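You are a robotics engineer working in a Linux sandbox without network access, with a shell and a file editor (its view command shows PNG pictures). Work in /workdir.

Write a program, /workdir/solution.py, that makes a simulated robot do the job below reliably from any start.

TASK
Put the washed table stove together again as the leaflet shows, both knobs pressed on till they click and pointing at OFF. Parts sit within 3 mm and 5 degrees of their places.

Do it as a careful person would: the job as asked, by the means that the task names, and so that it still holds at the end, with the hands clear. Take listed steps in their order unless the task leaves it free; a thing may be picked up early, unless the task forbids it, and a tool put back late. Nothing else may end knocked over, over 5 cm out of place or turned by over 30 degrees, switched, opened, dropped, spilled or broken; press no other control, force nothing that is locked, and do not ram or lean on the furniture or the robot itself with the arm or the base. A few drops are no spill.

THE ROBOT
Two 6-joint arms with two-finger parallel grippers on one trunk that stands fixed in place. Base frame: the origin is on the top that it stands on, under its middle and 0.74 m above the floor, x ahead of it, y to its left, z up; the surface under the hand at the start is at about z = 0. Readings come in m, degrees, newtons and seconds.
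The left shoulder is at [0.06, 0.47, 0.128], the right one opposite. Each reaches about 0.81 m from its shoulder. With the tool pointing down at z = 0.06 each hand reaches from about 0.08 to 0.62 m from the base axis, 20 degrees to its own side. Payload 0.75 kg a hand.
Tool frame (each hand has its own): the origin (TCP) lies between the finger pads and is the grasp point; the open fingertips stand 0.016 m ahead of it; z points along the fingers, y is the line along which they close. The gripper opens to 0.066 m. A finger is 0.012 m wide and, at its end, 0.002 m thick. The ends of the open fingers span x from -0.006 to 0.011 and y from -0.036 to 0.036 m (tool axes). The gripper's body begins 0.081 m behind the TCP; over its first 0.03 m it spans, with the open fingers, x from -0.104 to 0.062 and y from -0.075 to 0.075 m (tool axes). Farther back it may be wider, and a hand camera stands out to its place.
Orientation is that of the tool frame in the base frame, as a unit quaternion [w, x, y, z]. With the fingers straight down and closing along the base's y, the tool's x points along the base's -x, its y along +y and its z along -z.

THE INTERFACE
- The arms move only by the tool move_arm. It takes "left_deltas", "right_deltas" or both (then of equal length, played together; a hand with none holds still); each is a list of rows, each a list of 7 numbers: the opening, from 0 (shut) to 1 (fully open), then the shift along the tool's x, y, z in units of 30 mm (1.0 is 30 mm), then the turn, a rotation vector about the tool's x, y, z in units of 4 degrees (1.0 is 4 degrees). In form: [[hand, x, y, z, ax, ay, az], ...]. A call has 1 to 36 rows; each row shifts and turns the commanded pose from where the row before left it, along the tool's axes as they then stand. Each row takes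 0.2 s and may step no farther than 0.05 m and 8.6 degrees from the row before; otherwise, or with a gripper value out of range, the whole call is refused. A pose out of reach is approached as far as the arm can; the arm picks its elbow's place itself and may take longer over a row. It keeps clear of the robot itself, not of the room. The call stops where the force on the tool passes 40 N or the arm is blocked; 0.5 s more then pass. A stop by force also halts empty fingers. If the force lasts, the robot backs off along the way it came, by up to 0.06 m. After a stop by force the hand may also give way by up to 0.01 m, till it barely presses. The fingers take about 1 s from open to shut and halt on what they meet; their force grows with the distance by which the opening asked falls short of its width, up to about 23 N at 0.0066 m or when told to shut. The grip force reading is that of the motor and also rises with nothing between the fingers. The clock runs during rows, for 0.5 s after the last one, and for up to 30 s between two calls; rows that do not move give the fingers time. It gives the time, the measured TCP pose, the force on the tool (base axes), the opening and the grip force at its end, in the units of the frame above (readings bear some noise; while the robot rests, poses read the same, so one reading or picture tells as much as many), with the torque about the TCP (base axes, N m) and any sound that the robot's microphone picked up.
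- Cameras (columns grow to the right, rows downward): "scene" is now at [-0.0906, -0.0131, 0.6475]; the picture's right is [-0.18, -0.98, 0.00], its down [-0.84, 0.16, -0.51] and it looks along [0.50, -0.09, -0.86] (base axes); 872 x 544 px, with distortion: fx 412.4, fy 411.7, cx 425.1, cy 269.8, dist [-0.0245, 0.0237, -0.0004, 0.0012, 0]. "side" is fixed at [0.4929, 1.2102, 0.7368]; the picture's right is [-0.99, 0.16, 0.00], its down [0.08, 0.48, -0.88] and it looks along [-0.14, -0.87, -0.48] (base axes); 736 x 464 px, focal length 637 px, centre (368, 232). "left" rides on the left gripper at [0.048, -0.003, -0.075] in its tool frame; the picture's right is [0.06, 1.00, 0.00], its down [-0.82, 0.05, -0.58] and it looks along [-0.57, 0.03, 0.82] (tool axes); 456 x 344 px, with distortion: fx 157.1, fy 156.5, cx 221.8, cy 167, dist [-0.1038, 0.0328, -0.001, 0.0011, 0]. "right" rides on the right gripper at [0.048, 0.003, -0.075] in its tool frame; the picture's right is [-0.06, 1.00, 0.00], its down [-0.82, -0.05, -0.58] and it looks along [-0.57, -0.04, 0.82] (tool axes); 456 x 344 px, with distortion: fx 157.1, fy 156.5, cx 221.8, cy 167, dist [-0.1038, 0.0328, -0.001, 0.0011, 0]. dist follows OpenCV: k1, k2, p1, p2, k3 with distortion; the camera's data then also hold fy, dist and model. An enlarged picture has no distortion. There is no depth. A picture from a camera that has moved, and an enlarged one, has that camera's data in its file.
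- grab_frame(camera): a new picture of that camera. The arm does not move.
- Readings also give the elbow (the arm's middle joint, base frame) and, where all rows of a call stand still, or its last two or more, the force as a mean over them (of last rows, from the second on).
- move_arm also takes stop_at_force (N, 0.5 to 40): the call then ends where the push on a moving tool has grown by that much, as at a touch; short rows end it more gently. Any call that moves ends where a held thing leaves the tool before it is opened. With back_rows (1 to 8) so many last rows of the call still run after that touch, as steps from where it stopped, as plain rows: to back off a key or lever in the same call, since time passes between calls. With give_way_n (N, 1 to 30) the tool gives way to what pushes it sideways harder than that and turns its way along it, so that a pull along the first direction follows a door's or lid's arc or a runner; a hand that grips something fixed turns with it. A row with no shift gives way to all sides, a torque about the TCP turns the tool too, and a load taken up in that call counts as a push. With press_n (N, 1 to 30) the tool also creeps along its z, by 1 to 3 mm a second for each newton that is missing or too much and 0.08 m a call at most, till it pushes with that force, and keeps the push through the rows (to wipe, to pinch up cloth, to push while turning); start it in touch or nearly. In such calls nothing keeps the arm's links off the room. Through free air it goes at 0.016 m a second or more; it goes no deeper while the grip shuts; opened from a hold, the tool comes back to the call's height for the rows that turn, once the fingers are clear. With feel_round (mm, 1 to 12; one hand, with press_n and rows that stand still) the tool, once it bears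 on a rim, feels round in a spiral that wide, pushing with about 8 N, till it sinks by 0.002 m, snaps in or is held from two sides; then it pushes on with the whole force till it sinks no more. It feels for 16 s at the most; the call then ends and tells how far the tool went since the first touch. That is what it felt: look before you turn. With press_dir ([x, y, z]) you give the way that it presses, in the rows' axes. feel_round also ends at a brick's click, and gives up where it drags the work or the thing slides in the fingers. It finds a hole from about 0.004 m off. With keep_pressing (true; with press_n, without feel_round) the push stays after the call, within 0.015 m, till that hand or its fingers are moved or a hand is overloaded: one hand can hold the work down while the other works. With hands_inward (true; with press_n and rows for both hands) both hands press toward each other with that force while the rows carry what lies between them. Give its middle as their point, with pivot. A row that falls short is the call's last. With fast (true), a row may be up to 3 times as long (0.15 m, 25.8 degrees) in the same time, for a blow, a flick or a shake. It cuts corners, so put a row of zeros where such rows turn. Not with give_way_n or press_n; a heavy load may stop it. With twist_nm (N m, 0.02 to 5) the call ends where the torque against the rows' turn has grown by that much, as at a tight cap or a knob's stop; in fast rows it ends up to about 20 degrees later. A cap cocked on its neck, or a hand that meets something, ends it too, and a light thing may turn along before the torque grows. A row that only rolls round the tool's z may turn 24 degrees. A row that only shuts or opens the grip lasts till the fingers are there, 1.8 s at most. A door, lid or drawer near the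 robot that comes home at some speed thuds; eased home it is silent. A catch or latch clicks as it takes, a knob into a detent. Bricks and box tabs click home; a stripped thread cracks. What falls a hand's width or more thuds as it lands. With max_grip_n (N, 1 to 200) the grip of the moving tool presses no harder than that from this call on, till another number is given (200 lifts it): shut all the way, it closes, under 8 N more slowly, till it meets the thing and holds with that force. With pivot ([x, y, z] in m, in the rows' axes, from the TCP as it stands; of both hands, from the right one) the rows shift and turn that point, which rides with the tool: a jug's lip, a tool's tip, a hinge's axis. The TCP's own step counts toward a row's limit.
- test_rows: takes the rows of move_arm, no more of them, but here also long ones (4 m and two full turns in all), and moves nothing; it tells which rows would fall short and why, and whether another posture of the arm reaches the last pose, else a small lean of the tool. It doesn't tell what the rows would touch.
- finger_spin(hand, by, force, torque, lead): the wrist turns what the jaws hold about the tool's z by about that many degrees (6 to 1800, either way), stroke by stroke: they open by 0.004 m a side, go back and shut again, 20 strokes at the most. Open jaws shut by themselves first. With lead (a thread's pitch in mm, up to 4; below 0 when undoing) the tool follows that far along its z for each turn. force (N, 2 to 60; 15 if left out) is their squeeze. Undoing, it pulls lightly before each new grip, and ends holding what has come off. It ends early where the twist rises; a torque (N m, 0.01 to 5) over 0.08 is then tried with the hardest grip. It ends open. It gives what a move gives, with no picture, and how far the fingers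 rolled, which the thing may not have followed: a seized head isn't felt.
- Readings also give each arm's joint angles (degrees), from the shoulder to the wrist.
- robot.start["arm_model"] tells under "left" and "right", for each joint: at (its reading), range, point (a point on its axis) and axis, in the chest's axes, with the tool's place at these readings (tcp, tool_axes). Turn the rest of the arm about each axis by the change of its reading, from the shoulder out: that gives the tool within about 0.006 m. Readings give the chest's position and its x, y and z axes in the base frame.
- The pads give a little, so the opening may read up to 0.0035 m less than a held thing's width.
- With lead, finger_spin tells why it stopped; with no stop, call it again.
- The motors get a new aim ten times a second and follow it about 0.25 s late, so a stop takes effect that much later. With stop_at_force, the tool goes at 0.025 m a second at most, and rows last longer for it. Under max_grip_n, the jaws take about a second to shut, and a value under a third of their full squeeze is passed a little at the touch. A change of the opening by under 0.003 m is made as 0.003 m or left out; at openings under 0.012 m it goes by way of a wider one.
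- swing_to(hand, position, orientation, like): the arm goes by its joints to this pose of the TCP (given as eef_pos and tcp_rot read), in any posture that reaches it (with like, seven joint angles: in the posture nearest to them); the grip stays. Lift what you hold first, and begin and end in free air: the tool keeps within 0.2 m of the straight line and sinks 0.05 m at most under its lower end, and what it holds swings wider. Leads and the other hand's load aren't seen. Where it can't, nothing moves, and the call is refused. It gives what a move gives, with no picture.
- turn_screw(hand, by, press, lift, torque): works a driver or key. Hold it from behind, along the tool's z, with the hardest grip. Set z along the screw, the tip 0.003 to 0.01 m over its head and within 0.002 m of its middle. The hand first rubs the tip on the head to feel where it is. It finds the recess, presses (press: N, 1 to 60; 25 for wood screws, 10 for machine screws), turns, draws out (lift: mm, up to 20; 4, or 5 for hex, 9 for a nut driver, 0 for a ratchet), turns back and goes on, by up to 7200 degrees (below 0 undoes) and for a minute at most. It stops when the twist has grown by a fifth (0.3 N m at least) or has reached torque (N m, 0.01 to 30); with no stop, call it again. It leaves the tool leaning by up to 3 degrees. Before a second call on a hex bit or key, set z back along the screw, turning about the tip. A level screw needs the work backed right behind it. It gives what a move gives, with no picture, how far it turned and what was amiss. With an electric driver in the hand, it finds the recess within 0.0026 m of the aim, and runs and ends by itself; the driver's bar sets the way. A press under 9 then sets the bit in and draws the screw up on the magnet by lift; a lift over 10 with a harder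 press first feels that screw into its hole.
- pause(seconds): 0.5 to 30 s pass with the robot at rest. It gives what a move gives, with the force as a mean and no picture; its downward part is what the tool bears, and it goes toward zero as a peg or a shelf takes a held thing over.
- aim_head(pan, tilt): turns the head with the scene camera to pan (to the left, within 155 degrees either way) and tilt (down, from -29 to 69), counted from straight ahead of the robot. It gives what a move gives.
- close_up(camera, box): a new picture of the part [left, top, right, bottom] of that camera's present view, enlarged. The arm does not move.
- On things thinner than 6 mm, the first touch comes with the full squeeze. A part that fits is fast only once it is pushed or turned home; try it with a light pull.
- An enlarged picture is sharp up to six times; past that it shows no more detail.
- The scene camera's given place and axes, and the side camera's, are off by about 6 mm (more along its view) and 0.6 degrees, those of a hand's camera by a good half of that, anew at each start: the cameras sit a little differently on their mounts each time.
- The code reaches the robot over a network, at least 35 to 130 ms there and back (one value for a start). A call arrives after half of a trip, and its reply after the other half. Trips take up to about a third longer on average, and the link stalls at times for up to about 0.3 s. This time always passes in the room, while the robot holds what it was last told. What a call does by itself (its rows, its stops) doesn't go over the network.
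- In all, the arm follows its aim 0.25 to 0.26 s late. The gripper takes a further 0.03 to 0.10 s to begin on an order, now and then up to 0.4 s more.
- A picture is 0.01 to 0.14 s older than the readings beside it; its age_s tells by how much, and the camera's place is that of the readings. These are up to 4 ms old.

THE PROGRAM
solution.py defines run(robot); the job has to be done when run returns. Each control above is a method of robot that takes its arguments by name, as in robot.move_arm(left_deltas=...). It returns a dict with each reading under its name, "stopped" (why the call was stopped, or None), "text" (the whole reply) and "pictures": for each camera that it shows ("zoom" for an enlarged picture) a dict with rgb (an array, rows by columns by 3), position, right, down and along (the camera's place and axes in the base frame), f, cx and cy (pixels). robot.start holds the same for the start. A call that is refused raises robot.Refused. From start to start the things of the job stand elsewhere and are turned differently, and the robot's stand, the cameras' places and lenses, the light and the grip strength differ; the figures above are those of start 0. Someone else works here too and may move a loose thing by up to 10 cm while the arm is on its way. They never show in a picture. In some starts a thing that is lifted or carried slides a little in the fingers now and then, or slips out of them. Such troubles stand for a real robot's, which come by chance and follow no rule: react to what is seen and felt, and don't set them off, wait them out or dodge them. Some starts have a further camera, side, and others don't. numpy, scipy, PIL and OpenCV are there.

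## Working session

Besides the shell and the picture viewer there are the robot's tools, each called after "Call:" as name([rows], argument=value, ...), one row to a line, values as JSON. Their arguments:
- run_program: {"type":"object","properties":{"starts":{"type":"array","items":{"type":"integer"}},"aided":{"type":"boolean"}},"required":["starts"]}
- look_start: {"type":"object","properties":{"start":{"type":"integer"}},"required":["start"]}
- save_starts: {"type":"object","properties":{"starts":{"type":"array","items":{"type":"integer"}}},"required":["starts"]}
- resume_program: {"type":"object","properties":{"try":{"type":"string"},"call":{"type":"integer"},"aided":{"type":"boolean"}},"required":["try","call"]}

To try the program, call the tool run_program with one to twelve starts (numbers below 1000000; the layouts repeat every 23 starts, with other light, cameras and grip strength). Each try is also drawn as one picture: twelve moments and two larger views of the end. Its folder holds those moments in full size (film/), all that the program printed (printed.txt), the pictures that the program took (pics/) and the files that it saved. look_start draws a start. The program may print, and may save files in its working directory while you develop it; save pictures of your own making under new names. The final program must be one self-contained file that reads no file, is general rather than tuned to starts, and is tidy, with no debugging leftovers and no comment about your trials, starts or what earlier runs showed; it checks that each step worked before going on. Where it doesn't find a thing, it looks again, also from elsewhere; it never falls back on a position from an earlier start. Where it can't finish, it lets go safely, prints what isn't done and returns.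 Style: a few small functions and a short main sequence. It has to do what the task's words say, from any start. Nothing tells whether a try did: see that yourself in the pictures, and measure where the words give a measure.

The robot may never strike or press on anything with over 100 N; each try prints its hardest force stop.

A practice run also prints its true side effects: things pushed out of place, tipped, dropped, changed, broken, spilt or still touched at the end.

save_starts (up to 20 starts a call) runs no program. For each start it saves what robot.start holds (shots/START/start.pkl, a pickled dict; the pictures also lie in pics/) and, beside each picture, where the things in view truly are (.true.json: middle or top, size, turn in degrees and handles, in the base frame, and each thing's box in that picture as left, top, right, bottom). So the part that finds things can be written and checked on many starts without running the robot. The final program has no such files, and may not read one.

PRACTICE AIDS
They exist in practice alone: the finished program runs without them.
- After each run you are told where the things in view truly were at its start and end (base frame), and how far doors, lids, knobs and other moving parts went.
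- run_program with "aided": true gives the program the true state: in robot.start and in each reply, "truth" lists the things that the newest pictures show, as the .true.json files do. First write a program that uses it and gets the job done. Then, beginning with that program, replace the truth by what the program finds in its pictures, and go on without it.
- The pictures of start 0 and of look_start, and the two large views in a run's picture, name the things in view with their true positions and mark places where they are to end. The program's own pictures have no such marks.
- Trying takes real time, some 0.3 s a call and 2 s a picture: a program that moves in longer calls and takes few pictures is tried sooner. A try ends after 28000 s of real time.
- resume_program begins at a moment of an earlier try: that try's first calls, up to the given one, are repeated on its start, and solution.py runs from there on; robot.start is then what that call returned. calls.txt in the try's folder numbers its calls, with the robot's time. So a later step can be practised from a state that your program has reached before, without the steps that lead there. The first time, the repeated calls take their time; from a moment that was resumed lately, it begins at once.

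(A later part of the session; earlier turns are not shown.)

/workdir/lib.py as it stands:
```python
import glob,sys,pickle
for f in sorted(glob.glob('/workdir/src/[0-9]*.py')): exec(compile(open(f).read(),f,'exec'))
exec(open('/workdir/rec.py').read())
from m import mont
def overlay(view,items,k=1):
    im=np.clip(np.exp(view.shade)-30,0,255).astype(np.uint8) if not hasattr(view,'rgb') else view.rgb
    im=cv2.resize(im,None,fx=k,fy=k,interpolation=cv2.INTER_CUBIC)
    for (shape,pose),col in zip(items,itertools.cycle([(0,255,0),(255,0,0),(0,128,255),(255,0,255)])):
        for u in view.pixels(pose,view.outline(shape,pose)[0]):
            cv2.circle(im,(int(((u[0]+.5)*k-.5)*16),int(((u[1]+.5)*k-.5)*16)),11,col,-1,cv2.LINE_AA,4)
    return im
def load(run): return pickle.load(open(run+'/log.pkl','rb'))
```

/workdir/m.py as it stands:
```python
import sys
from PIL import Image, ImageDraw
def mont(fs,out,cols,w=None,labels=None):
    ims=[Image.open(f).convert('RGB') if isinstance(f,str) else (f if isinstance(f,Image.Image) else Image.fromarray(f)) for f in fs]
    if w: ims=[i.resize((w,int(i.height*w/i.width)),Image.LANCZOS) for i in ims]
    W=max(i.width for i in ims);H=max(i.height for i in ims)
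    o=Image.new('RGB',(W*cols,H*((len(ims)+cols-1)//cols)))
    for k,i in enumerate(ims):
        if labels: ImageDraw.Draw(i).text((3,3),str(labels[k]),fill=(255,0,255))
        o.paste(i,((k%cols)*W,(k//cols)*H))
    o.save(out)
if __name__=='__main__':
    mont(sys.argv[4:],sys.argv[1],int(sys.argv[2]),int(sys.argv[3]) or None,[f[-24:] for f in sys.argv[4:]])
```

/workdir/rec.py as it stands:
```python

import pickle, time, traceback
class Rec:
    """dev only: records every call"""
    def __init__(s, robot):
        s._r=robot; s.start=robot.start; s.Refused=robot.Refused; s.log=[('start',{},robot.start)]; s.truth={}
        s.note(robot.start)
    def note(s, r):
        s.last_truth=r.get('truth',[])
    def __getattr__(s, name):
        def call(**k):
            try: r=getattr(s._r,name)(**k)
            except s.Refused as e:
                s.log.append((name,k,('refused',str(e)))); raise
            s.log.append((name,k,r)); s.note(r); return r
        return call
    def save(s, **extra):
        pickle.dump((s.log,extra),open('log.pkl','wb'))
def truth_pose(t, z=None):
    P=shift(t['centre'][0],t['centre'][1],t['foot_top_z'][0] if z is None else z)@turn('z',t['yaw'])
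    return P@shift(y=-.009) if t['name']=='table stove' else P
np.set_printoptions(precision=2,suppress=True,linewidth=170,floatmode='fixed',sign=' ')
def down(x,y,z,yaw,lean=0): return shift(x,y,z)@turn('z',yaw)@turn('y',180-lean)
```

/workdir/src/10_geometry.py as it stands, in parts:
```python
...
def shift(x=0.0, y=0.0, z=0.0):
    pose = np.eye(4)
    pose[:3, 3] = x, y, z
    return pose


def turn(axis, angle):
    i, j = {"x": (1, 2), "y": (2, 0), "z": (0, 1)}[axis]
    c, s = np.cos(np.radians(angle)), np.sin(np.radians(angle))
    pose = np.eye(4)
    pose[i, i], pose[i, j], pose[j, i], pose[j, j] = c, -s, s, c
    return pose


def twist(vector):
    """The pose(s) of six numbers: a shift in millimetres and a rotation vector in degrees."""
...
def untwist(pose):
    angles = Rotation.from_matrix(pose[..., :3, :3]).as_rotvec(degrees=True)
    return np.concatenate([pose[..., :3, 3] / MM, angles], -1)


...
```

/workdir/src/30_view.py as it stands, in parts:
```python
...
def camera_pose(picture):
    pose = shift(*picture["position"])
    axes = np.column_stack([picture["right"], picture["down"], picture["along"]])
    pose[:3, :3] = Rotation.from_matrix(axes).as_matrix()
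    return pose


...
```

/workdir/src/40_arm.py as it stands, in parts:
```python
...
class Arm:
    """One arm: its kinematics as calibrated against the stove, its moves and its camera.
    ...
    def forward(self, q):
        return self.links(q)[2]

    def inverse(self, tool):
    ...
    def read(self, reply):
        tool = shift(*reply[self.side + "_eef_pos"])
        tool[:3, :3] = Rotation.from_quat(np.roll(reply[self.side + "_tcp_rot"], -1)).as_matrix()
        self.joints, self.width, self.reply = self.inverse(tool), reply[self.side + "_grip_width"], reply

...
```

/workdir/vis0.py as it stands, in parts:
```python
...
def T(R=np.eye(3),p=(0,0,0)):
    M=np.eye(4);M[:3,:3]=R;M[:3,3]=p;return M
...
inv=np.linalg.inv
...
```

```bash
cd /workdir; python3 - <<'E'
from lib import *
for r in('007_start1','007_start17'):
    D=pickle.load(open(f'runs/{r}/fr.pkl','rb'))
    print(r)
    G=[i for i,d in enumerate(D) if d['tag']=='go']
    for g in G:
        e=[d['cmd']-d['q'] for d in D[g:g+17]]
        mid=(e[1]+e[4])/2;h=(e[4]-e[1])/2
        print(D[g]['side'][0],D[g]['q'].round(0).astype(int),'mid',mid,'half',h)
        print('   creep',e[2]-e[1],'dith',e[3]-mid,e[6]-mid,'d2',e[8]-mid)
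    if r=='007_start1':
        g=G[3]
        for d in D[g:g+17]: print(d['tag'],d['cmd']-d['q'],d['q']-D[g+8]['q'],d['t'],d['F'])
E
```

```text
007_start1
l [-55 -27 135   0  72   0] mid [-0.01 -0.36 -0.39 -0.04 -0.05 -0.10] half [ 0.12  0.37  0.20  0.15  0.28 -0.00]
   creep [ 0.02 -0.07  0.13  0.00 -0.06  0.02] dith [ 0.12  0.17 -0.17 -0.11  0.07  0.08] [ 0.11 -0.08 -0.01 -0.11  0.16  0.12] d2 [ 0.07  0.18 -0.18 -0.21  0.01  0.22]
l [-55  -8 119   0  70 -40] mid [-0.01 -0.54 -0.54 -0.00  0.06 -0.24] half [ 0.14  0.46  0.40  0.09  0.08  0.05]
   creep [-0.05  0.04  0.02  0.08  0.02 -0.07] dith [-0.11 -0.00  0.03  0.05 -0.15 -0.07] [-0.04  0.14  0.10  0.04 -0.04  0.00] d2 [-0.04  0.03 -0.05 -0.05  0.13  0.15]
l [-55  10  97   0  74  50] mid [-0.05 -0.78 -0.80 -0.06  0.20 -0.19] half [ 0.07  0.72  0.18  0.07  0.25  0.01]
   creep [ 0.02  0.05  0.04 -0.00  0.03  0.02] dith [ 0.02  0.05 -0.02 -0.00  0.08 -0.03] [ 0.03  0.04 -0.05  0.12  0.14  0.04] d2 [ 0.07  0.16  0.04 -0.01  0.03  0.27]
l [-55  25  74   0  81   0] mid [ 0.04 -0.82 -0.92 -0.16  0.30 -0.06] half [ 0.15  0.89 -0.02  0.17  0.32  0.07]
   creep [-0.02  0.09 -0.03  0.05  0.09 -0.02] dith [-0.12 -0.31  0.22  0.08 -0.05 -0.03] [ 0.06  0.10  0.01  0.08 -0.00  0.04] d2 [-0.01  0.12  0.09  0.13 -0.21  0.17]
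l [-55  48  35   0  98 -80] mid [-0.02 -1.01 -1.51 -0.12  0.46 -0.32] half [ 0.06  1.10 -0.21  0.17  0.41  0.07]
   creep [-0.00  0.28 -0.32 -0.02  0.29 -0.03] dith [-0.02  0.14 -0.28  0.00  0.14  0.11] [-0.06  0.07  0.19  0.20 -0.09  0.31] d2 [-0.09 -0.04  1.49  0.01 -0.84 -0.10]
l [-55  41  52   0  64   0] mid [-0.15 -1.08 -1.13  0.02  0.40 -0.17] half [ 0.24  1.08 -0.05  0.04  0.42  0.12]
   creep [-0.02  0.15 -0.06  0.05  0.09  0.02] dith [ 0.11  0.00 -0.41 -0.15  0.17  0.26] [ 0.30 -0.02 -0.35 -0.17 -0.13  0.18] d2 [ 0.19  0.00 -0.24 -0.09 -0.10  0.16]
r [ 55  -1 112   0  71   0] mid [-0.08 -0.62 -0.54  0.12  0.14  0.12] half [ 0.04  0.41  0.35  0.21  0.11  0.02]
   creep [-0.01  0.03  0.03  0.06  0.04 -0.03] dith [-0.02  0.07 -0.16  0.13 -0.17 -0.12] [ 0.09 -0.07 -0.02 -0.03 -0.22 -0.10] d2 [ 0.01 -0.18 -0.11 -0.09  0.14 -0.17]
r [ 55  19  84   0  78  80] mid [ 0.03 -0.95 -0.63  0.07  0.07 -0.06] half [ 0.20  0.93  0.15  0.13  0.28  0.17]
   creep [ 0.02  0.07  0.01 -0.04  0.03  0.03] dith [ 0.03  0.01  0.01 -0.01  0.16  0.03] [ 0.04  0.02 -0.01 -0.02 -0.08  0.16] d2 [ 0.01 -0.15  0.08 -0.09 -0.15 -0.08]
r [ 55  49  34   0  99   0] mid [ 0.03 -0.51 -1.87 -0.00  0.76  0.09] half [ 0.12  1.10 -0.25  0.10  0.45  0.00]
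   creep [ 0.03  0.12 -0.07 -0.05  0.11  0.02] dith [ 0.11 -0.37 -0.08  0.02  0.11 -0.17] [-0.10 -0.24  0.74  0.03 -0.33 -0.23] d2 [ 0.14 -0.15  0.97 -0.02 -0.48  0.12]
go [-0.08 -0.00 -1.18 -0.15  0.46 -0.34] [ 0.11 -0.70  0.35  0.12 -0.37  0.45] 91.4 [-7.1, 9.9, -2.7]
from+1 [-0.11 -1.71 -0.89 -0.33 -0.02 -0.14] [ 0.14  1.01  0.07  0.30  0.11  0.25] 93.0 [1.9, -1.0, -5.9]
wait [-0.13 -1.62 -0.92 -0.28  0.07 -0.16] [ 0.16  0.92  0.09  0.25  0.02  0.27] 94.5 [1.6, -0.8, -5.0]
dither1 [-0.08 -1.14 -0.70 -0.08  0.25 -0.09] [ 0.11  0.44 -0.13  0.05 -0.15  0.20] 98.1 [3.1, -3.8, -0.1]
from-1 [ 0.19  0.07 -0.94  0.00  0.62  0.01] [-0.16 -0.77  0.11 -0.03 -0.52  0.10] 99.7 [-2.5, 3.4, 0.9]
wait [ 0.19 -0.01 -0.89 -0.04  0.49  0.02] [-0.16 -0.69  0.07  0.02 -0.40  0.09] 101.2 [-3.3, 3.2, 1.2]
dither1 [ 0.10 -0.72 -0.91 -0.08  0.30 -0.02] [-0.07  0.02  0.08  0.05 -0.20  0.13] 104.9 [-2.1, 3.6, -2.5]
from+1 [-0.10 -1.61 -1.25 -0.17  0.19 -0.10] [ 0.13  0.91  0.42  0.14 -0.10  0.21] 106.5 [2.2, -2.7, -5.5]
dither2 [ 0.03 -0.70 -0.83 -0.03  0.09  0.11] [ 0.00  0.00  0.00  0.00  0.00  0.00] 110.8 [-2.8, 4.3, -2.5]
step [ 0.09 -0.57 -0.69  0.02  0.17  0.18] [-0.01  0.02 -0.01 -0.00 -0.01 -0.01] 111.6 [3.8, -5.3, 3.1]
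step [ 0.15 -0.39 -0.70 -0.03  0.29  0.16] [-0.02 -0.01  0.12  0.10 -0.05  0.07] 112.4 [-2.2, 3.0, -0.5]
step [ 0.18 -0.35 -0.43 -0.03  0.16  0.22] [-0.00  0.09 -0.03  0.15  0.15  0.08] 113.2 [-0.3, 0.2, 2.5]
step [ 0.17 -0.38 -0.60 -0.02  0.02  0.22] [ 0.06  0.28  0.25  0.20  0.35  0.13] 114.1 [-3.2, 3.7, 0.3]
step [ 0.21 -0.28 -0.62 -0.08  0.24  0.23] [ 0.07  0.33  0.40  0.30  0.20  0.18] 114.9 [-0.5, -0.5, 2.1]
step [ 0.21 -0.00 -1.15  0.02  0.72  0.23] [ 0.12  0.20  1.04  0.25 -0.21  0.24] 115.7 [-0.4, -0.5, 2.7]
step [ 0.09 -0.24 -0.92 -0.03  0.26  0.15] [ 0.29  0.59  0.94  0.35  0.33  0.38] 116.4 [-6.7, 7.5, -0.9]
step [ 0.14 -0.08 -0.84  0.02  0.35  0.20] [ 0.29  0.58  0.98  0.35  0.30  0.39] 117.2 [-1.7, 0.0, 2.4]
007_start17
l [-55 -26 135   0  72   0] mid [-0.03 -0.36 -0.47 -0.14 -0.14  0.04] half [-0.12  0.49  0.26  0.20  0.12 -0.13]
   creep [-0.01  0.14  0.11  0.10  0.06  0.05] dith [-0.04  0.10 -0.15  0.26  0.32 -0.08] [-0.01  0.28  0.00  0.15  0.18 -0.11] d2 [ 0.06  0.26  0.06  0.15  0.15  0.06]
l [-55  -8 119   0  70 -40] mid [-0.04 -0.54 -0.54  0.09 -0.01 -0.13] half [ 0.11  0.62  0.19  0.08  0.29  0.08]
   creep [ 0.12  0.26 -0.00 -0.02  0.23  0.24] dith [-0.01  0.15 -0.03 -0.05  0.00  0.12] [ 0.13  0.15 -0.38 -0.04  0.35  0.15] d2 [ 0.12  0.28 -0.15 -0.13 -0.09  0.30]
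l [-55  10  97   0  73  50] mid [-0.05 -0.82 -0.72 -0.06  0.10  0.01] half [ 0.18  0.54  0.62  0.07  0.04  0.16]
   creep [ 0.04  0.08  0.06 -0.01  0.20  0.05] dith [ 0.07  0.00 -0.11 -0.12  0.16  0.20] [ 0.11  0.30 -0.05 -0.01  0.03  0.12] d2 [-0.10  0.47 -0.23  0.11  0.05 -0.04]
l [-55  26  74   0  81   0] mid [-0.03 -0.83 -0.98 -0.01  0.19 -0.19] half [ 0.33  1.03 -0.14  0.07  0.37  0.19]
   creep [ 0.05 -0.00  0.19 -0.05 -0.08  0.16] dith [ 0.04 -0.17  0.32 -0.02 -0.23  0.17] [ 0.06  0.02  0.17  0.03 -0.11 -0.07] d2 [-0.15  0.43  0.06  0.02 -0.16 -0.02]
l [-55  48  34   0  98 -80] mid [-0.02 -0.92 -1.40 -0.10  0.44 -0.08] half [ 0.06  0.89  0.16  0.26  0.03 -0.03]
   creep [-0.02  0.16  0.13  0.13  0.03 -0.00] dith [-0.08 -0.02 -1.44  0.05  1.13 -0.06] [ 0.02  0.79 -0.24  0.13  0.20  0.16] d2 [-0.08  0.43 -0.50  0.10  0.47  0.17]
l [-55  41  53   0  64   0] mid [-0.09 -1.00 -1.40  0.02  0.37  0.02] half [ 0.16  0.59  0.66  0.04 -0.20  0.22]
   creep [ 0.05  0.10  0.01 -0.08 -0.01  0.07] dith [ 0.01  0.26 -0.16 -0.01  0.30 -0.33] [ 0.03  0.15  0.21 -0.26  0.24  0.28] d2 [ 0.21  0.10  0.45 -0.11 -0.24  0.16]
r [ 55  -3 112   0  71   0] mid [ 0.02 -0.57 -0.46  0.11 -0.13  0.03] half [ 0.09  0.61  0.28  0.11  0.41  0.18]
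   creep [ 0.05  0.07  0.02 -0.05  0.06  0.07] dith [-0.04  0.05 -0.24 -0.08  0.17  0.11] [-0.04  0.05  0.00  0.03  0.12  0.08] d2 [-0.11 -0.62  0.77 -0.03 -0.33 -0.03]
r [ 55  20  83   0  78  80] mid [ 0.06 -1.03 -0.46 -0.03  0.06  0.05] half [ 0.16  0.64  0.50  0.10 -0.17 -0.03]
   creep [ 0.01 -0.01  0.12 -0.00 -0.11 -0.10] dith [-0.13  0.32  0.12  0.10 -0.09 -0.21] [-0.04  0.12 -0.31  0.11 -0.08 -0.01] d2 [ 0.15  0.20 -0.05  0.03 -0.20  0.09]
r [ 55  49  35   0  98   0] mid [-0.01 -0.52 -1.51  0.10  0.36 -0.08] half [ 0.19  0.75 -0.09  0.09  0.13 -0.06]
   creep [ 0.02 -0.09  0.31  0.00 -0.22  0.02] dith [-0.03 -0.22 -0.41 -0.08  0.35  0.06] [-0.01 -0.17  1.17 -0.08 -0.76 -0.18] d2 [ 0.10 -0.49  1.85  0.03 -1.18 -0.05]
```

```bash
cd /workdir; python3 - <<'E'
from lib import *
log,ex=load('runs/006_start17')
class R: start=log[0][2]
arms={s:Arm(R,s) for s in('left','right')}
SG={'left':np.array([-1,1,1,-1,1,-1.]),'right':np.ones(6)}
c=0
for i,(n,k,r) in enumerate(log):
    if n=='close_up':
        h=k['camera'];a=arms[h];p=log[i-1][2]
        a.read(p);qj=np.array(p[h+'_joint angles'])[[0,1,3,4,5,6]]*SG[h]
        cam=camera_pose(r['pictures']['zoom'])
        if c==0: print(p[h+'_joint angles'],p[h+'_eef_pos'],p[h+'_tcp_rot'],{k:v for k,v in r['pictures']['zoom'].items() if k!='rgb'})
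        c+=1
        print(h[0],'eef-joints',untwist(inv(a.forward(qj))@a.forward(a.joints)),'cam in joints',untwist(inv(a.given_mount)@inv(a.forward(qj))@cam),'cam in eef',untwist(inv(a.given_mount)@inv(a.forward(a.joints))@cam))
print(log[5][2]['text'])
E
```

```text
[66.0, 12.4, 0.0, 80.1, 0.0, 88.0, 0.0] [0.2313, 0.086, 0.1956] [-0.004, 0.544, 0.839, 0.002] {'position': array([ 0.21,  0.13,  0.27]), 'right': array([ 0.89,  0.46, -0.00]), 'down': array([ 0.38, -0.73,  0.57]), 'along': array([ 0.26, -0.50, -0.82]), 'f': 325.9, 'cx': 177.9, 'cy': 167.0, 'age_s': 0.028}
l eef-joints [ 0.52  0.30 -0.26  0.06  0.01 -0.08] cam in joints [ 1.48 -0.44 -0.55 -0.04  0.14 -0.00] cam in eef [ 1.14 -0.19 -0.05 -0.05  0.14  0.10]
l eef-joints [-0.01  0.74 -0.11  0.06 -0.07 -0.06] cam in joints [ 0.45  0.22  0.17  0.02  0.13  0.03] cam in eef [-0.32  0.22  0.24  0.08  0.15  0.11]
l eef-joints [ 0.21 -0.34 -0.38 -0.01 -0.06 -0.05] cam in joints [ 1.73 -1.16 -1.81 -0.09  0.15  0.11] cam in eef [ 2.11 -1.11 -1.37 -0.04  0.11  0.14]
l eef-joints [-0.01  0.53 -0.51 -0.01 -0.06 -0.09] cam in joints [ 1.87 -0.01 -0.43 -0.14  0.11 -0.01] cam in eef [ 1.43 -0.25 -0.03 -0.08  0.05  0.05]
l eef-joints [-0.41  0.24  0.24 -0.08 -0.09 -0.03] cam in joints [-0.39 -1.09 -0.58  0.01  0.22  0.05] cam in eef [-0.49 -1.15 -1.01  0.11  0.14  0.02]
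l eef-joints [ 0.55  0.17  0.24  0.01  0.01 -0.07] cam in joints [ 2.22 -0.93 -0.65 -0.04  0.09  0.02] cam in eef [ 2.07 -0.37 -0.53 -0.05  0.05  0.08]
l eef-joints [ 0.38  0.20 -0.31 -0.04 -0.11  0.00] cam in joints [ 1.54  0.29 -0.31 -0.14  0.10 -0.01] cam in eef [ 1.36  0.57  0.17 -0.03  0.08 -0.03]
l eef-joints [-0.20 -0.37 -0.14 -0.07 -0.14 -0.01] cam in joints [ 1.58 -0.41 -0.87 -0.17  0.15  0.05] cam in eef [ 2.06 -0.42 -0.86 -0.03  0.09  0.03]
l eef-joints [ 0.25  0.02  0.10  0.04 -0.07 -0.16] cam in joints [ 0.21  0.21 -0.11 -0.01  0.09 -0.02] cam in eef [ 0.24  0.58 -0.05  0.06  0.04  0.14]
l eef-joints [ 0.19 -0.58  0.43  0.19 -0.01 -0.06] cam in joints [ 0.95 -0.54 -0.05 -0.02  0.02 -0.05] cam in eef [ 1.31 -0.12 -0.27 -0.02  0.14  0.11]
l eef-joints [ 0.35 -0.24  0.42  0.06  0.11 -0.06] cam in joints [ 0.74 -0.22  0.11  0.06  0.05 -0.04] cam in eef [ 0.93  0.14 -0.04 -0.05  0.07  0.04]
l eef-joints [-0.40 -0.49  0.48  0.07 -0.07 -0.10] cam in joints [ 1.73 -0.31 -0.08 -0.12  0.06 -0.03] cam in eef [ 2.23 -0.23 -0.68 -0.05  0.06  0.10]
l eef-joints [ 0.54 -0.02 -0.28  0.02 -0.11 -0.11] cam in joints [ 0.80 -0.11 -0.29 -0.05  0.09 -0.05] cam in eef [ 0.84  0.33  0.25  0.06  0.05  0.05]
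l eef-joints [-0.27 -0.69 -0.05  0.03  0.02 -0.04] cam in joints [ 1.46 -0.53 -0.38 -0.06  0.05  0.02] cam in eef [ 2.15 -0.78 -0.48 -0.08  0.05  0.07]
l eef-joints [ 0.20 -0.02  0.06  0.02  0.09 -0.07] cam in joints [ 1.89 -0.98 -0.43 -0.04  0.08 -0.05] cam in eef [ 1.94 -0.93 -0.38 -0.13  0.05  0.02]
l eef-joints [ 0.18 -0.69  0.32  0.08 -0.02 -0.09] cam in joints [ 1.22 -2.01 -0.90 -0.05  0.11  0.00] cam in eef [ 1.88 -1.63 -1.03 -0.04  0.12  0.13]
l eef-joints [ 0.52 -0.24 -0.29  0.04 -0.14 -0.10] cam in joints [ 0.06 -0.04 -0.69  0.01  0.10 -0.08] cam in eef [ 0.28  0.44 -0.13  0.15  0.09  0.02]
l eef-joints [ 0.49 -0.68 -0.18 -0.01 -0.03 -0.09] cam in joints [ 0.92 -0.47 -0.81 -0.08  0.05 -0.02] cam in eef [ 1.67 -0.09 -0.35 -0.05 -0.01  0.05]
l eef-joints [-0.04 -0.26 -0.05 -0.07 -0.16  0.09] cam in joints [ 1.37 -0.02 -0.32 -0.11  0.05  0.05] cam in eef [ 1.64  0.19 -0.28  0.05  0.05 -0.06]
l eef-joints [ 0.14 -0.06 -0.42  0.08 -0.10  0.03] cam in joints [ 1.67  0.02 -0.52 -0.10  0.07  0.04] cam in eef [ 1.58  0.05 -0.08 -0.00  0.16  0.07]
l eef-joints [ 0.01 -0.03 -0.32  0.08 -0.10 -0.07] cam in joints [ 1.70  0.11 -0.32 -0.11  0.11 -0.02] cam in eef [ 1.67  0.09 -0.04 -0.01  0.15  0.09]
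r eef-joints [ 0.71  0.47 -0.25 -0.17 -0.00 -0.04] cam in joints [ 0.65 -0.12 -0.15  0.06  0.14  0.14] cam in eef [ 0.48  0.33  0.47  0.05 -0.03  0.07]
r eef-joints [-0.05 -0.44 -0.16 -0.07 -0.08  0.13] cam in joints [-0.49  0.28 -0.02 -0.05  0.02  0.15] cam in eef [-0.08  0.25  0.07  0.03  0.04  0.00]
r eef-joints [-0.26  0.45 -0.29  0.04 -0.10  0.07] cam in joints [ 0.96  0.80  0.42 -0.10  0.11  0.15] cam in eef [ 0.39  0.61  0.53  0.01  0.18  0.11]
r eef-joints [ 0.36 -0.35 -0.28  0.08 -0.01  0.09] cam in joints [-0.02  0.14 -0.30  0.03  0.01  0.14] cam in eef [ 0.18  0.28  0.13  0.04  0.13  0.11]
r eef-joints [-0.46  0.20 -0.35 -0.10  0.03  0.05] cam in joints [-0.54  1.25  0.20 -0.05 -0.00  0.13] cam in eef [-0.68  0.63  0.23 -0.08 -0.05  0.03]
r eef-joints [ 0.04  0.67  0.37 -0.02  0.03 -0.04] cam in joints [ 0.86  0.12  0.40  0.08  0.22  0.13] cam in eef [ 0.25  0.34  0.15  0.05  0.18  0.15]
r eef-joints [ 0.56  0.14  0.29 -0.07  0.03  0.02] cam in joints [ 0.37 -0.68 -0.11  0.06  0.04  0.18] cam in eef [ 0.34 -0.11 -0.02  0.02 -0.01  0.13]
r eef-joints [-0.11  0.65  0.28 -0.02 -0.10  0.10] cam in joints [ 1.06  0.21  0.49 -0.04  0.09  0.18] cam in eef [ 0.36  0.46  0.23  0.05  0.13  0.09]
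r eef-joints [ 0.35  0.03  0.10 -0.09 -0.06  0.11] cam in joints [ 0.38 -0.16  0.25  0.01  0.11  0.19] cam in eef [ 0.40  0.27  0.37  0.06  0.10  0.05]
time: 14.0
left_eef_pos: [0.2313, 0.086, 0.1956]
left_tcp_rot: [-0.004, 0.544, 0.839, 0.002]
left_ft_force: [-4.8, 9.6, -3.0]
left_mean force: [-4.51, 8.96, -2.22]
left_torque: [0.32, 0.06, -0.04]
left_grip_width: 0.066
left_gripper_force: 0.1
left_joint angles: [66.0, 12.4, 0.0, 80.1, 0.0, 88.0, 0.0]
left_elbow: [0.1099, 0.3579, 0.4082]
right_eef_pos: [0.2966, -0.47, 0.3014]
right_tcp_rot: [0.006, -0.001, 1.0, -0.001]
right_ft_force: [5.7, 1.0, 3.6]
right_mean force: [5.85, 0.62, 2.9]
right_torque: [0.02, -0.18, 0.01]
right_grip_width: 0.066
right_gripper_force: 0.1
right_joint angles: [0.1, -22.0, 0.0, 98.0, -0.1, 103.3, -0.1]
right_elbow: [0.0031, -0.4701, 0.4291]
left joints allow a turn about the tool's z of: [170.0, -170.0]
chest position: [-0.0002, -0.0, 0.1279]
chest axes: [[1.0, 0.0, 0.0], [0.0, 1.0, 0.0], [0.0, 0.0, 1.0]]
head pan, tilt: [-3.1, 61.1]
```

```bash
cd /workdir; python3 - <<'E'
from lib import *
np.set_printoptions(precision=5)
log,ex=load('runs/006_start17')
c=0
for i,(n,k,r) in enumerate(log[:48]):
    if n=='close_up':
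        if i<12: print({k:v for k,v in r['pictures']['zoom'].items() if k!='rgb'})
    else: print(i,n[:4],r['right_eef_pos'],r['right_tcp_rot'],r['right_joint angles'][:2],'|',r['left_eef_pos'],r['left_tcp_rot'],[r['left_joint angles'][j] for j in(0,1,3,4,5,6)],r['left_elbow'])
E
```

```text
0 star [0.32, -0.2691, 0.2398] [-0.004, -0.001, 1.0, -0.004] [37.8, -5.4] | [0.3494, 0.0446, 0.2399] [-0.004, 0.003, 1.0, 0.004] [55.7, 42.3, 22.2, 0.2, 116.1, 55.4] [0.1981, 0.2669, 0.3098]
1 swin [0.32, -0.2691, 0.2398] [-0.004, -0.001, 1.0, -0.004] [37.8, -5.4] | [0.3499, 0.044, 0.2428] [0.0, 0.003, 1.0, 0.0] [55.7, 42.7, 20.7, 0.1, 116.6, 55.4] [0.1988, 0.266, 0.308]
2 move [0.3199, -0.2692, 0.2399] [-0.004, -0.001, 1.0, -0.004] [37.8, -5.4] | [0.2982, 0.4702, 0.3015] [0.006, 0.001, 1.0, -0.001] [-0.1, -21.6, 97.7, 0.1, 103.3, -0.2] [0.0049, 0.47, 0.4289]
3 swin [0.3199, -0.2692, 0.2399] [-0.004, -0.001, 1.0, -0.004] [37.8, -5.4] | [0.298, 0.4709, 0.3016] [0.007, 0.0, 1.0, -0.001] [-0.3, -21.7, 97.7, 0.1, 103.3, -0.3] [0.0041, 0.47, 0.4292]
4 move [0.2971, -0.4699, 0.3017] [0.007, -0.001, 1.0, -0.001] [0.1, -21.9] | [0.2977, 0.4709, 0.3014] [0.007, 0.0, 1.0, -0.001] [-0.3, -21.7, 97.8, 0.1, 103.3, -0.3] [0.0041, 0.47, 0.4292]
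5 move [0.2966, -0.47, 0.3014] [0.006, -0.001, 1.0, -0.001] [0.1, -22.0] | [0.2313, 0.086, 0.1956] [-0.004, 0.544, 0.839, 0.002] [66.0, 12.4, 80.1, 0.0, 88.0, 0.0] [0.1099, 0.3579, 0.4082]
{'position': array([ 0.21030,  0.12740,  0.27050]), 'right': array([ 0.88750,  0.46080, -0.00010]), 'down': array([ 0.37920, -0.73000,  0.56860]), 'along': array([ 0.26200, -0.50470, -0.82260]), 'f': 325.9, 'cx': 177.9, 'cy': 167.0, 'age_s': 0.028}
7 move [0.296, -0.4702, 0.3013] [0.006, -0.001, 1.0, -0.001] [0.0, -22.0] | [0.2465, 0.0613, 0.1762] [0.037, -0.011, 0.999, 0.014] [67.5, 18.1, 75.6, -4.5, 86.3, 69.0] [0.117, 0.3319, 0.3951]
{'position': array([ 0.19480,  0.05440,  0.24690]), 'right': array([-0.08140,  0.99640,  0.02350]), 'down': array([ 0.77160,  0.04810,  0.63420]), 'along': array([ 0.63080,  0.06970, -0.77290]), 'f': 226.7, 'cx': 343.6, 'cy': 262.7, 'age_s': 0.048}
9 move [0.2956, -0.4703, 0.3013] [0.006, -0.001, 1.0, -0.001] [0.0, -22.1] | [0.2469, 0.058, 0.1769] [-0.001, 0.936, 0.349, 0.037] [67.5, 18.7, 74.6, -4.3, 86.7, -71.4] [0.118, 0.3291, 0.393]
{'position': array([ 0.27740,  0.08880,  0.25510]), 'right': array([ 0.69620, -0.71720,  0.02850]), 'down': array([-0.62390, -0.58500,  0.51810]), 'along': array([-0.35490, -0.37850, -0.85480]), 'f': 162.5, 'cx': 200.4, 'cy': 187.7, 'age_s': 0.045}
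11 move [0.2955, -0.4702, 0.3013] [0.006, -0.001, 1.0, -0.001] [0.0, -22.1] | [0.2645, 0.0154, 0.1834] [0.157, 0.564, 0.809, -0.059] [67.4, 15.0, 80.9, -4.3, 65.3, -1.3] [0.1122, 0.345, 0.4017]
13 move [0.2953, -0.4703, 0.3014] [0.006, -0.001, 1.0, -0.001] [0.0, -22.2] | [0.2674, 0.0101, 0.1554] [0.036, -0.578, 0.816, -0.007] [67.4, 30.7, 59.4, -4.2, 89.9, 138.0] [0.1391, 0.281, 0.355]
15 move [0.295, -0.4704, 0.3015] [0.006, 0.0, 1.0, -0.001] [0.0, -22.2] | [0.2569, 0.0297, 0.1644] [-0.047, 0.751, 0.651, 0.1] [69.6, 32.9, 54.8, -9.0, 101.3, -29.7] [0.1341, 0.27, 0.3469]
17 move [0.295, -0.4704, 0.3016] [0.006, 0.0, 1.0, -0.001] [0.0, -22.2] | [0.2511, 0.2385, 0.1539] [0.017, 0.463, 0.886, 0.034] [53.4, -9.2, 114.8, -4.6, 74.5, -0.6] [0.0658, 0.4611, 0.4343]
18 move [0.295, -0.4704, 0.3017] [0.006, 0.0, 1.0, -0.001] [0.0, -22.2] | [0.2553, 0.2394, 0.118] [0.01, 0.466, 0.884, 0.033] [52.4, -6.2, 118.9, -4.2, 67.9, -1.7] [0.076, 0.4489, 0.4328]
19 move [0.295, -0.4704, 0.3017] [0.006, 0.0, 1.0, -0.001] [0.0, -22.2] | [0.2569, 0.236, 0.1253] [0.015, 0.465, 0.884, 0.032] [52.6, -6.5, 117.6, -4.4, 68.9, -1.4] [0.0751, 0.45, 0.4329]
20 move [0.295, -0.4704, 0.3018] [0.007, 0.0, 1.0, -0.001] [0.0, -22.2] | [0.2542, 0.2384, 0.1219] [0.016, 0.468, 0.883, 0.035] [53.0, -6.8, 118.7, -4.8, 68.2, -1.2] [0.074, 0.4509, 0.4332]
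21 move [0.295, -0.4705, 0.3018] [0.007, 0.0, 1.0, -0.001] [0.0, -22.2] | [0.2558, 0.2377, 0.1199] [0.01, 0.468, 0.883, 0.035] [52.6, -5.9, 118.2, -4.4, 68.5, -1.6] [0.0771, 0.4479, 0.4329]
23 move [0.295, -0.4706, 0.3018] [0.007, 0.0, 1.0, -0.001] [0.0, -22.3] | [0.2539, 0.2914, 0.1518] [-0.01, 0.844, 0.536, 0.034] [45.7, -15.7, 121.6, -4.2, 74.6, -68.4] [0.0427, 0.487, 0.4332]
24 move [0.295, -0.4706, 0.3018] [0.007, 0.0, 1.0, -0.001] [0.0, -22.3] | [0.2589, 0.2906, 0.119] [-0.01, 0.847, 0.531, 0.034] [45.1, -12.8, 125.5, -4.4, 67.6, -69.1] [0.0542, 0.4759, 0.434]
25 move [0.295, -0.4706, 0.3018] [0.007, 0.0, 1.0, -0.001] [0.0, -22.3] | [0.2568, 0.2931, 0.1239] [-0.009, 0.844, 0.535, 0.037] [45.2, -13.9, 125.5, -4.7, 68.6, -68.4] [0.0499, 0.48, 0.434]
26 move [0.295, -0.4706, 0.3018] [0.007, 0.0, 1.0, -0.001] [0.0, -22.3] | [0.2559, 0.2909, 0.119] [-0.015, 0.847, 0.531, 0.033] [45.5, -12.9, 125.5, -4.4, 68.3, -68.7] [0.0541, 0.4761, 0.434]
27 move [0.295, -0.4706, 0.3018] [0.007, 0.0, 1.0, -0.001] [0.0, -22.3] | [0.2564, 0.2913, 0.1227] [-0.007, 0.847, 0.53, 0.034] [45.3, -13.7, 125.6, -4.4, 68.2, -69.0] [0.051, 0.48, 0.4339]
29 move [0.295, -0.4706, 0.3019] [0.007, 0.0, 1.0, -0.001] [0.0, -22.3] | [0.415, 0.3994, 0.1331] [-0.002, 0.137, 0.99, 0.037] [13.6, 3.6, 104.2, -4.4, 72.9, -0.8] [0.1359, 0.4522, 0.4242]
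30 move [0.2949, -0.4706, 0.3019] [0.007, 0.0, 1.0, -0.001] [0.0, -22.3] | [0.4136, 0.3978, 0.0992] [-0.001, 0.138, 0.99, 0.037] [13.9, 5.6, 108.4, -4.6, 66.7, -0.3] [0.1459, 0.4489, 0.4209]
31 move [0.2949, -0.4706, 0.3019] [0.007, 0.0, 1.0, -0.001] [0.0, -22.3] | [0.4144, 0.3968, 0.105] [0.004, 0.147, 0.989, 0.033] [13.8, 5.0, 108.0, -4.1, 66.9, -1.6] [0.1429, 0.4501, 0.4218]
32 move [0.2949, -0.4706, 0.3019] [0.007, 0.0, 1.0, -0.001] [0.0, -22.3] | [0.4124, 0.3989, 0.0985] [0.0, 0.141, 0.989, 0.037] [13.7, 5.4, 108.9, -4.6, 66.3, -0.6] [0.1451, 0.449, 0.4209]
33 move [0.2949, -0.4707, 0.3019] [0.007, 0.0, 1.0, -0.001] [0.0, -22.3] | [0.4168, 0.3963, 0.1042] [0.002, 0.143, 0.989, 0.035] [13.9, 5.6, 107.4, -4.4, 67.3, -1.0] [0.146, 0.449, 0.4211]
35 move [0.2949, -0.4707, 0.302] [0.007, 0.0, 1.0, -0.001] [0.0, -22.3] | [0.3785, 0.4407, 0.1314] [-0.02, 0.616, 0.787, 0.031] [7.9, -4.1, 113.8, -4.5, 70.7, -66.7] [0.0969, 0.465, 0.4321]
36 move [0.2949, -0.4707, 0.302] [0.007, 0.0, 1.0, -0.001] [0.0, -22.3] | [0.3836, 0.4406, 0.1009] [-0.02, 0.621, 0.783, 0.027] [7.6, -0.9, 116.2, -4.3, 65.1, -67.5] [0.115, 0.4631, 0.4291]
37 move [0.2949, -0.4707, 0.302] [0.007, 0.0, 1.0, -0.001] [-0.1, -22.3] | [0.3825, 0.4399, 0.1039] [-0.018, 0.616, 0.787, 0.029] [7.8, -1.5, 116.4, -4.4, 65.2, -66.6] [0.111, 0.463, 0.4289]
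38 move [0.2949, -0.4707, 0.302] [0.007, 0.0, 1.0, -0.001] [-0.1, -22.3] | [0.3805, 0.4412, 0.1005] [-0.024, 0.62, 0.784, 0.03] [7.8, -1.2, 116.8, -4.8, 65.1, -66.8] [0.113, 0.463, 0.4292]
39 move [0.2949, -0.4707, 0.302] [0.007, 0.0, 1.0, -0.001] [-0.1, -22.3] | [0.3842, 0.4408, 0.1046] [-0.016, 0.62, 0.784, 0.032] [7.7, -1.6, 116.3, -4.6, 64.9, -67.1] [0.111, 0.4628, 0.4299]
41 move [0.2949, -0.4707, 0.302] [0.007, 0.0, 1.0, -0.001] [-0.1, -22.3] | [0.2117, 0.3772, 0.1307] [0.01, 0.317, 0.948, 0.033] [35.8, -32.4, 138.6, -4.1, 73.9, 0.0] [-0.03, 0.535, 0.413]
42 move [0.2949, -0.4707, 0.302] [0.007, 0.0, 1.0, -0.001] [-0.1, -22.3] | [0.2138, 0.3789, 0.0978] [0.001, 0.327, 0.944, 0.037] [35.2, -28.7, 142.8, -4.5, 67.0, -1.2] [-0.0151, 0.523, 0.4201]
43 move [0.2949, -0.4707, 0.302] [0.007, 0.0, 1.0, -0.001] [-0.1, -22.3] | [0.2167, 0.3765, 0.107] [0.017, 0.322, 0.946, 0.033] [35.4, -30.2, 141.9, -4.5, 67.6, -0.4] [-0.021, 0.5281, 0.4169]
44 move [0.2949, -0.4707, 0.302] [0.007, 0.0, 1.0, -0.001] [-0.1, -22.3] | [0.2127, 0.3775, 0.0968] [0.0, 0.327, 0.945, 0.036] [35.6, -28.6, 142.9, -4.3, 66.9, -0.9] [-0.0139, 0.5229, 0.4202]
45 move [0.2949, -0.4707, 0.302] [0.007, 0.0, 1.0, -0.001] [-0.1, -22.3] | [0.2161, 0.3774, 0.1054] [0.013, 0.325, 0.945, 0.036] [35.5, -30.0, 142.1, -4.8, 67.6, -0.7] [-0.02, 0.527, 0.418]
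47 move [0.2949, -0.4707, 0.302] [0.007, 0.0, 1.0, -0.001] [-0.1, -22.3] | [0.1984, 0.4342, 0.1298] [-0.02, 0.749, 0.661, 0.031] [20.5, -40.4, 143.2, -4.4, 77.6, -75.7] [-0.08, 0.522, 0.395]
```

```bash
cd /workdir; cat a5.py a6.py; sed -n '/for h,s in/,$p' runs/004_start1/solution.py
```

```text
from a4 import *
V=pickle.load(open('V.pkl','rb'));V=[v for v in V if v['n']>90]
g=dict(G0);keys=[k for k in g if k not in('a','yb','zf')]
for it in range(5):
    A=np.zeros((len(keys),)*2);B=np.zeros(len(keys));rs=[]
    for v in V:
        cam=v['cam'];M,u,n,ok,r=fit(cam,v['M'],g,[2,1.5] if v['tag']=='pic' else [5,4]);v['M']=M;rs.append(r);v['u']=u[ok]
        eye=inv(M)[:3,3]
        def f(x,g): return ((cam.px(ap(ex(x)@M,model(g,eye)[0][ok]))-u[ok])*n[ok]).sum(1)
        r0=f(np.zeros(6),g);w=1/np.sqrt(1+(r0/(.4 if v['tag']=='pic' else 1))**2)
        Jp=np.array([(f(e*1e-6,g)-r0)/1e-6*w for e in np.eye(6)]).T
        Jg=np.array([(f(np.zeros(6),{**g,k:g[k]+1e-6})-r0)/1e-6*w for k in keys]).T
        Jg-=Jp@np.linalg.lstsq(Jp,Jg,rcond=None)[0]
        A+=Jg.T@Jg;B+=Jg.T@(r0*w)
    d=-np.linalg.solve(A,B)
    for k,x in zip(keys,d): g[k]+=x
    print(np.median(rs),{k:round(float(x)*1000,2) for k,x in g.items()})
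pickle.dump((V,g),open('V2.pkl','wb'))
mont([draw(v['cam'],[v['u']]) for v in V if v['tag']=='pic'][:60:15],'v/a.png',2)
for v in V:
    if v['tag']=='scene': print(lg(inv(T(rz(-90),[.349,.01,0]))@v['cam'].T@v['M'])*[1000,1000,1000,57,57,57])
from vis0 import *
V,g=pickle.load(open('V2.pkl','rb'))
S=T(rz(-90),[.349,.01,0])
for run in sorted({v['run'] for v in V}):
  for h in('left','right'):
    W=[v for v in V if v['run']==run and v['h']==h and v['tag']=='pic' and v['n']>110]
    D=[]
    for v in W:
        p,R=pose(v['last']['r'],h);Tr=T(R,p);C=inv(Tr)@v['cam'].T;Ct=S@inv(v['M'])
        D.append((ik(h,p,R),Tr,C,Ct,joints(v['last']['r'],h)-ik(h,*v['last']['cmd'])))
    print(run,h,len(D),lg(D[0][2]))
    if run.endswith('t1'):
      for q,Tr,C,Ct,lag in D[:14]:
        Tt=Ct@inv(C);print(q.round(0),(Tt[:3,3]-Tr[:3,3])*1000,Rot.from_matrix(Tt[:3,:3]@Tr[:3,:3].T).as_rotvec(degrees=True),'tool',lg(inv(Tr)@Tt)*[1e3,1e3,1e3,57.3,57.3,57.3])
    def tq(q):
        p,R=fk(h,q);w=p-R[:,2]*L3;c=w+R[:,2]*.1
        out=[]
        for i in range(6):
            e=np.zeros(6);e[i]=.01;p2,R2=fk(h,q+e);out.append(-((p2-R2[:,2]*.1)[2]-c[2])/np.radians(.01))
        return np.array(out)
    for name,use in(('mount+stove',[]),('+offs',[0]),('+offs+sag',[0,1]),('+offs+lash',[0,2]),('+all',[0,1,2])):
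        def res(x,pr=True):
            o=[]
            for q,Tr,C,Ct,lag in D:
                lagc=np.clip((lag-[0,1.2,.3,0,.25,0])/[.12,.8,.6,.15,.35,.22],-1,1)
                dq=x[12:18]*(0 in use)+x[18:24]*tq(q)/.3*(1 in use)+x[24:30]*lagc*(2 in use)
                p,R=fk(h,q+dq);E=inv(ex(x[6:12]*[1e-3,1e-3,1e-3,.01745,.01745,.01745])@Ct@inv(C))@T(R,p)@C@ex(x[:6]*[1e-3,1e-3,1e-3,.01745,.01745,.01745])@inv(C)
                o.append(lg(E)*[1e3,1e3,1e3,57.3*3,57.3*3,57.3*3])
            return np.r_[np.ravel(o),x/np.r_[3,3,3,.4,.4,.4,2,2,2,.01,.01,.3,[3]*18]*.5] if pr else np.array(o)/[1,1,1,3,3,3]
        s=least_squares(res,np.zeros(30))
        print('%12s'%name,'rms',res(s.x,False).std(0),'\n      mount',s.x[:6],'stove',s.x[6:12],'\n      off',s.x[12:18],'sag',s.x[18:24],'lash',s.x[24:]) if name in('+all','+offs') else print('%12s'%name,'rms',res(s.x,False).std(0))
    for h,s in(('left',1),('right',-1)):
        for i in range(22):
            for k in range(100):
                p=np.array([rng.uniform(.2,.4),s*rng.uniform(-.02,.18),rng.uniform(.12,.22)])
                rad=np.degrees(np.arctan2(p[1]-s*.47,p[0]-.06))
                R=down(rad+rng.uniform(-100,100))
                if i%3==2: R=rz(rad)@ry(-rng.uniform(0,25))@rz(-rad)@R;p[2]+=.03
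                q=ik(h,p,R)
                if q is not None and q[2]>30 and np.linalg.norm(p[:2]+R[:2,0]*.02-[.36,0])<.13: break
            go(h,p,R)
            rec(h,robot.grab_frame(camera=h),'pic')
            if i%4==0:
                for k in range(6):
                    go(h,p+rng.normal(size=3)*.005,R,tag='small')
                rec(h,robot.grab_frame(camera=h),'pic')
                rec(h,robot.pause(seconds=2),'pause')
        go(h,[.3,s*.4,.25],down(0))
    pickle.dump(log,open('log.pkl','wb'))
```

```bash
cd /workdir; cat > a9.py <<'E'
import vis0,kin,pickle
V,g=pickle.load(open('V2.pkl','rb'))
from lib import *
print({k:round(x*1000,2) for k,x in g.items()})
S=shift(.349,.01)@turn('z',-90)
SG={'left':np.array([-1,1,1,-1,1,-1.]),'right':np.ones(6)}
class R: start=pickle.load(open('shots/1/start.pkl','rb'))
for run in sorted({v['run'] for v in V}):
  for h in('left','right'):
    W=[v for v in V if v['run']==run and v['h']==h and v['tag']=='pic' and v['n']>110]
    a=Arm(R,h);Q={'eef':[],'joints':[],'cam':[]};C=[]
    for v in W:
        r=v['last']['r'];a.read(r);Q['eef'].append(a.joints);Q['joints'].append(np.array(r[h+'_joint angles'])[[0,1,3,4,5,6]]*SG[h]);C.append(S@inv(v['M']))
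    M=np.array([inv(a.forward(q))@v['cam'].T for q,v in zip(Q['eef'],W)]);mm=M[0]@twist(untwist(inv(M[0])@M).mean(0))
    print(run,h,len(W),'cam vs eef',untwist(inv(mm)@M).std(0))
    Q['cam']=[a.inverse(v['cam'].T@inv(mm)) for v in W]
    Q['mean']=(np.array(Q['eef'])+Q['joints']+Q['cam'])/3
    Q['e+j']=(np.array(Q['eef'])+Q['joints'])/2
    for k,qs in Q.items():
        def f(x):
            return untwist(np.array([inv(c)@twist(x[12:18])@a.forward(q+x[:6]+np.r_[0,x[18]*(np.hypot(*(a.forward(q)[:2,3]-a.shoulder[:2]))-.45),0,0,0,0])@mm@twist(x[6:12]) for q,c in zip(qs,C)]))
        s=least_squares(lambda x:np.r_[(f(x)/[.3,.3,.3,.1,.1,.1]).ravel(),x/np.r_[[2]*6,3,3,3,.4,.4,.4,2,2,2,.1,.1,.5,3]],np.zeros(19))
        print('  %7s'%k,f(s.x).std(0),s.x[:12] if k=='eef' else '',s.x[18])
E
python3 a9.py
```

```text
{'a': 93.0, 'b': np.float64(66.0), 'yb': 43.0, 'zs': np.float64(3.9), 'ro': np.float64(8.93), 'ri': np.float64(4.77), 'zb': np.float64(17.77), 'rl': np.float64(16.96), 'rs': np.float64(10.94), 'ys': np.float64(-85.04), 'zc': np.float64(7.39), 'rc': np.float64(9.76), 'rf': np.float64(24.66), 'zf': 3.0}
runs/004_start1 left 25 cam vs eef [ 0.52  0.64  0.46  0.08  0.10  0.05]
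      eef [ 0.27  0.30  0.26  0.09  0.07  0.06] [ 1.08  0.07  0.32 -1.77 -0.59  2.63  0.36  1.41 -0.43 -0.21  0.02  0.14] -0.10671056804090448
   joints [ 0.34  0.32  0.27  0.08  0.08  0.05]  -0.1100621216993287
      cam [ 0.31  0.32  0.27  0.08  0.07  0.05]  0.20902510287762913
     mean [ 0.28  0.29  0.23  0.08  0.07  0.05]  -0.0034667107929408237
      e+j [ 0.30  0.29  0.24  0.08  0.08  0.05]  -0.10892803167929573
runs/004_start1 right 27 cam vs eef [ 0.38  0.28  0.23  0.10  0.07  0.06]
      eef [ 0.24  0.23  0.30  0.06  0.08  0.06] [ 0.14  0.08 -0.28 -0.18 -1.38 -0.75  1.46  1.73 -4.22 -0.07  0.16  0.05] -0.21191353408343136
   joints [ 0.24  0.32  0.35  0.07  0.09  0.07]  -0.2569669419176768
      cam [ 0.27  0.22  0.21  0.05  0.06  0.05]  -0.08906537757273071
     mean [ 0.23  0.19  0.25  0.05  0.07  0.05]  -0.18870220230528784
      e+j [ 0.23  0.22  0.30  0.06  0.08  0.06]  -0.2371131749925897
runs/004_start24 left 26 cam vs eef [ 0.56  0.37  0.37  0.08  0.08  0.07]
      eef [ 0.26  0.28  0.22  0.09  0.08  0.07] [ 1.04 -0.10  0.41 -1.74 -0.52  2.15  0.16 -1.09 -1.25 -0.08 -0.00  0.10] 0.20603547514873624
   joints [ 0.31  0.25  0.32  0.10  0.07  0.06]  0.3215203695433449
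      cam [ 0.30  0.25  0.24  0.09  0.06  0.07]  0.18921599163298386
     mean [ 0.27  0.24  0.21  0.09  0.07  0.05]  0.2370082225471872
      e+j [ 0.27  0.25  0.24  0.09  0.07  0.06]  0.2629737144050298
runs/004_start24 right 28 cam vs eef [ 0.31  0.32  0.21  0.07  0.07  0.07]
      eef [ 0.20  0.15  0.26  0.06  0.07  0.06] [ 0.09 -0.02 -0.23 -0.11 -1.36 -0.47 -0.12 -3.03  0.97  0.18  0.08  0.04] 0.13923422992005516
   joints [ 0.26  0.27  0.29  0.06  0.07  0.05]  -0.3871674990958504
      cam [ 0.21  0.23  0.22  0.04  0.05  0.04]  -0.10175223870493343
     mean [ 0.19  0.19  0.22  0.05  0.06  0.04]  -0.11701224149432646
      e+j [ 0.21  0.19  0.25  0.06  0.06  0.05]  -0.12487731587346204
```

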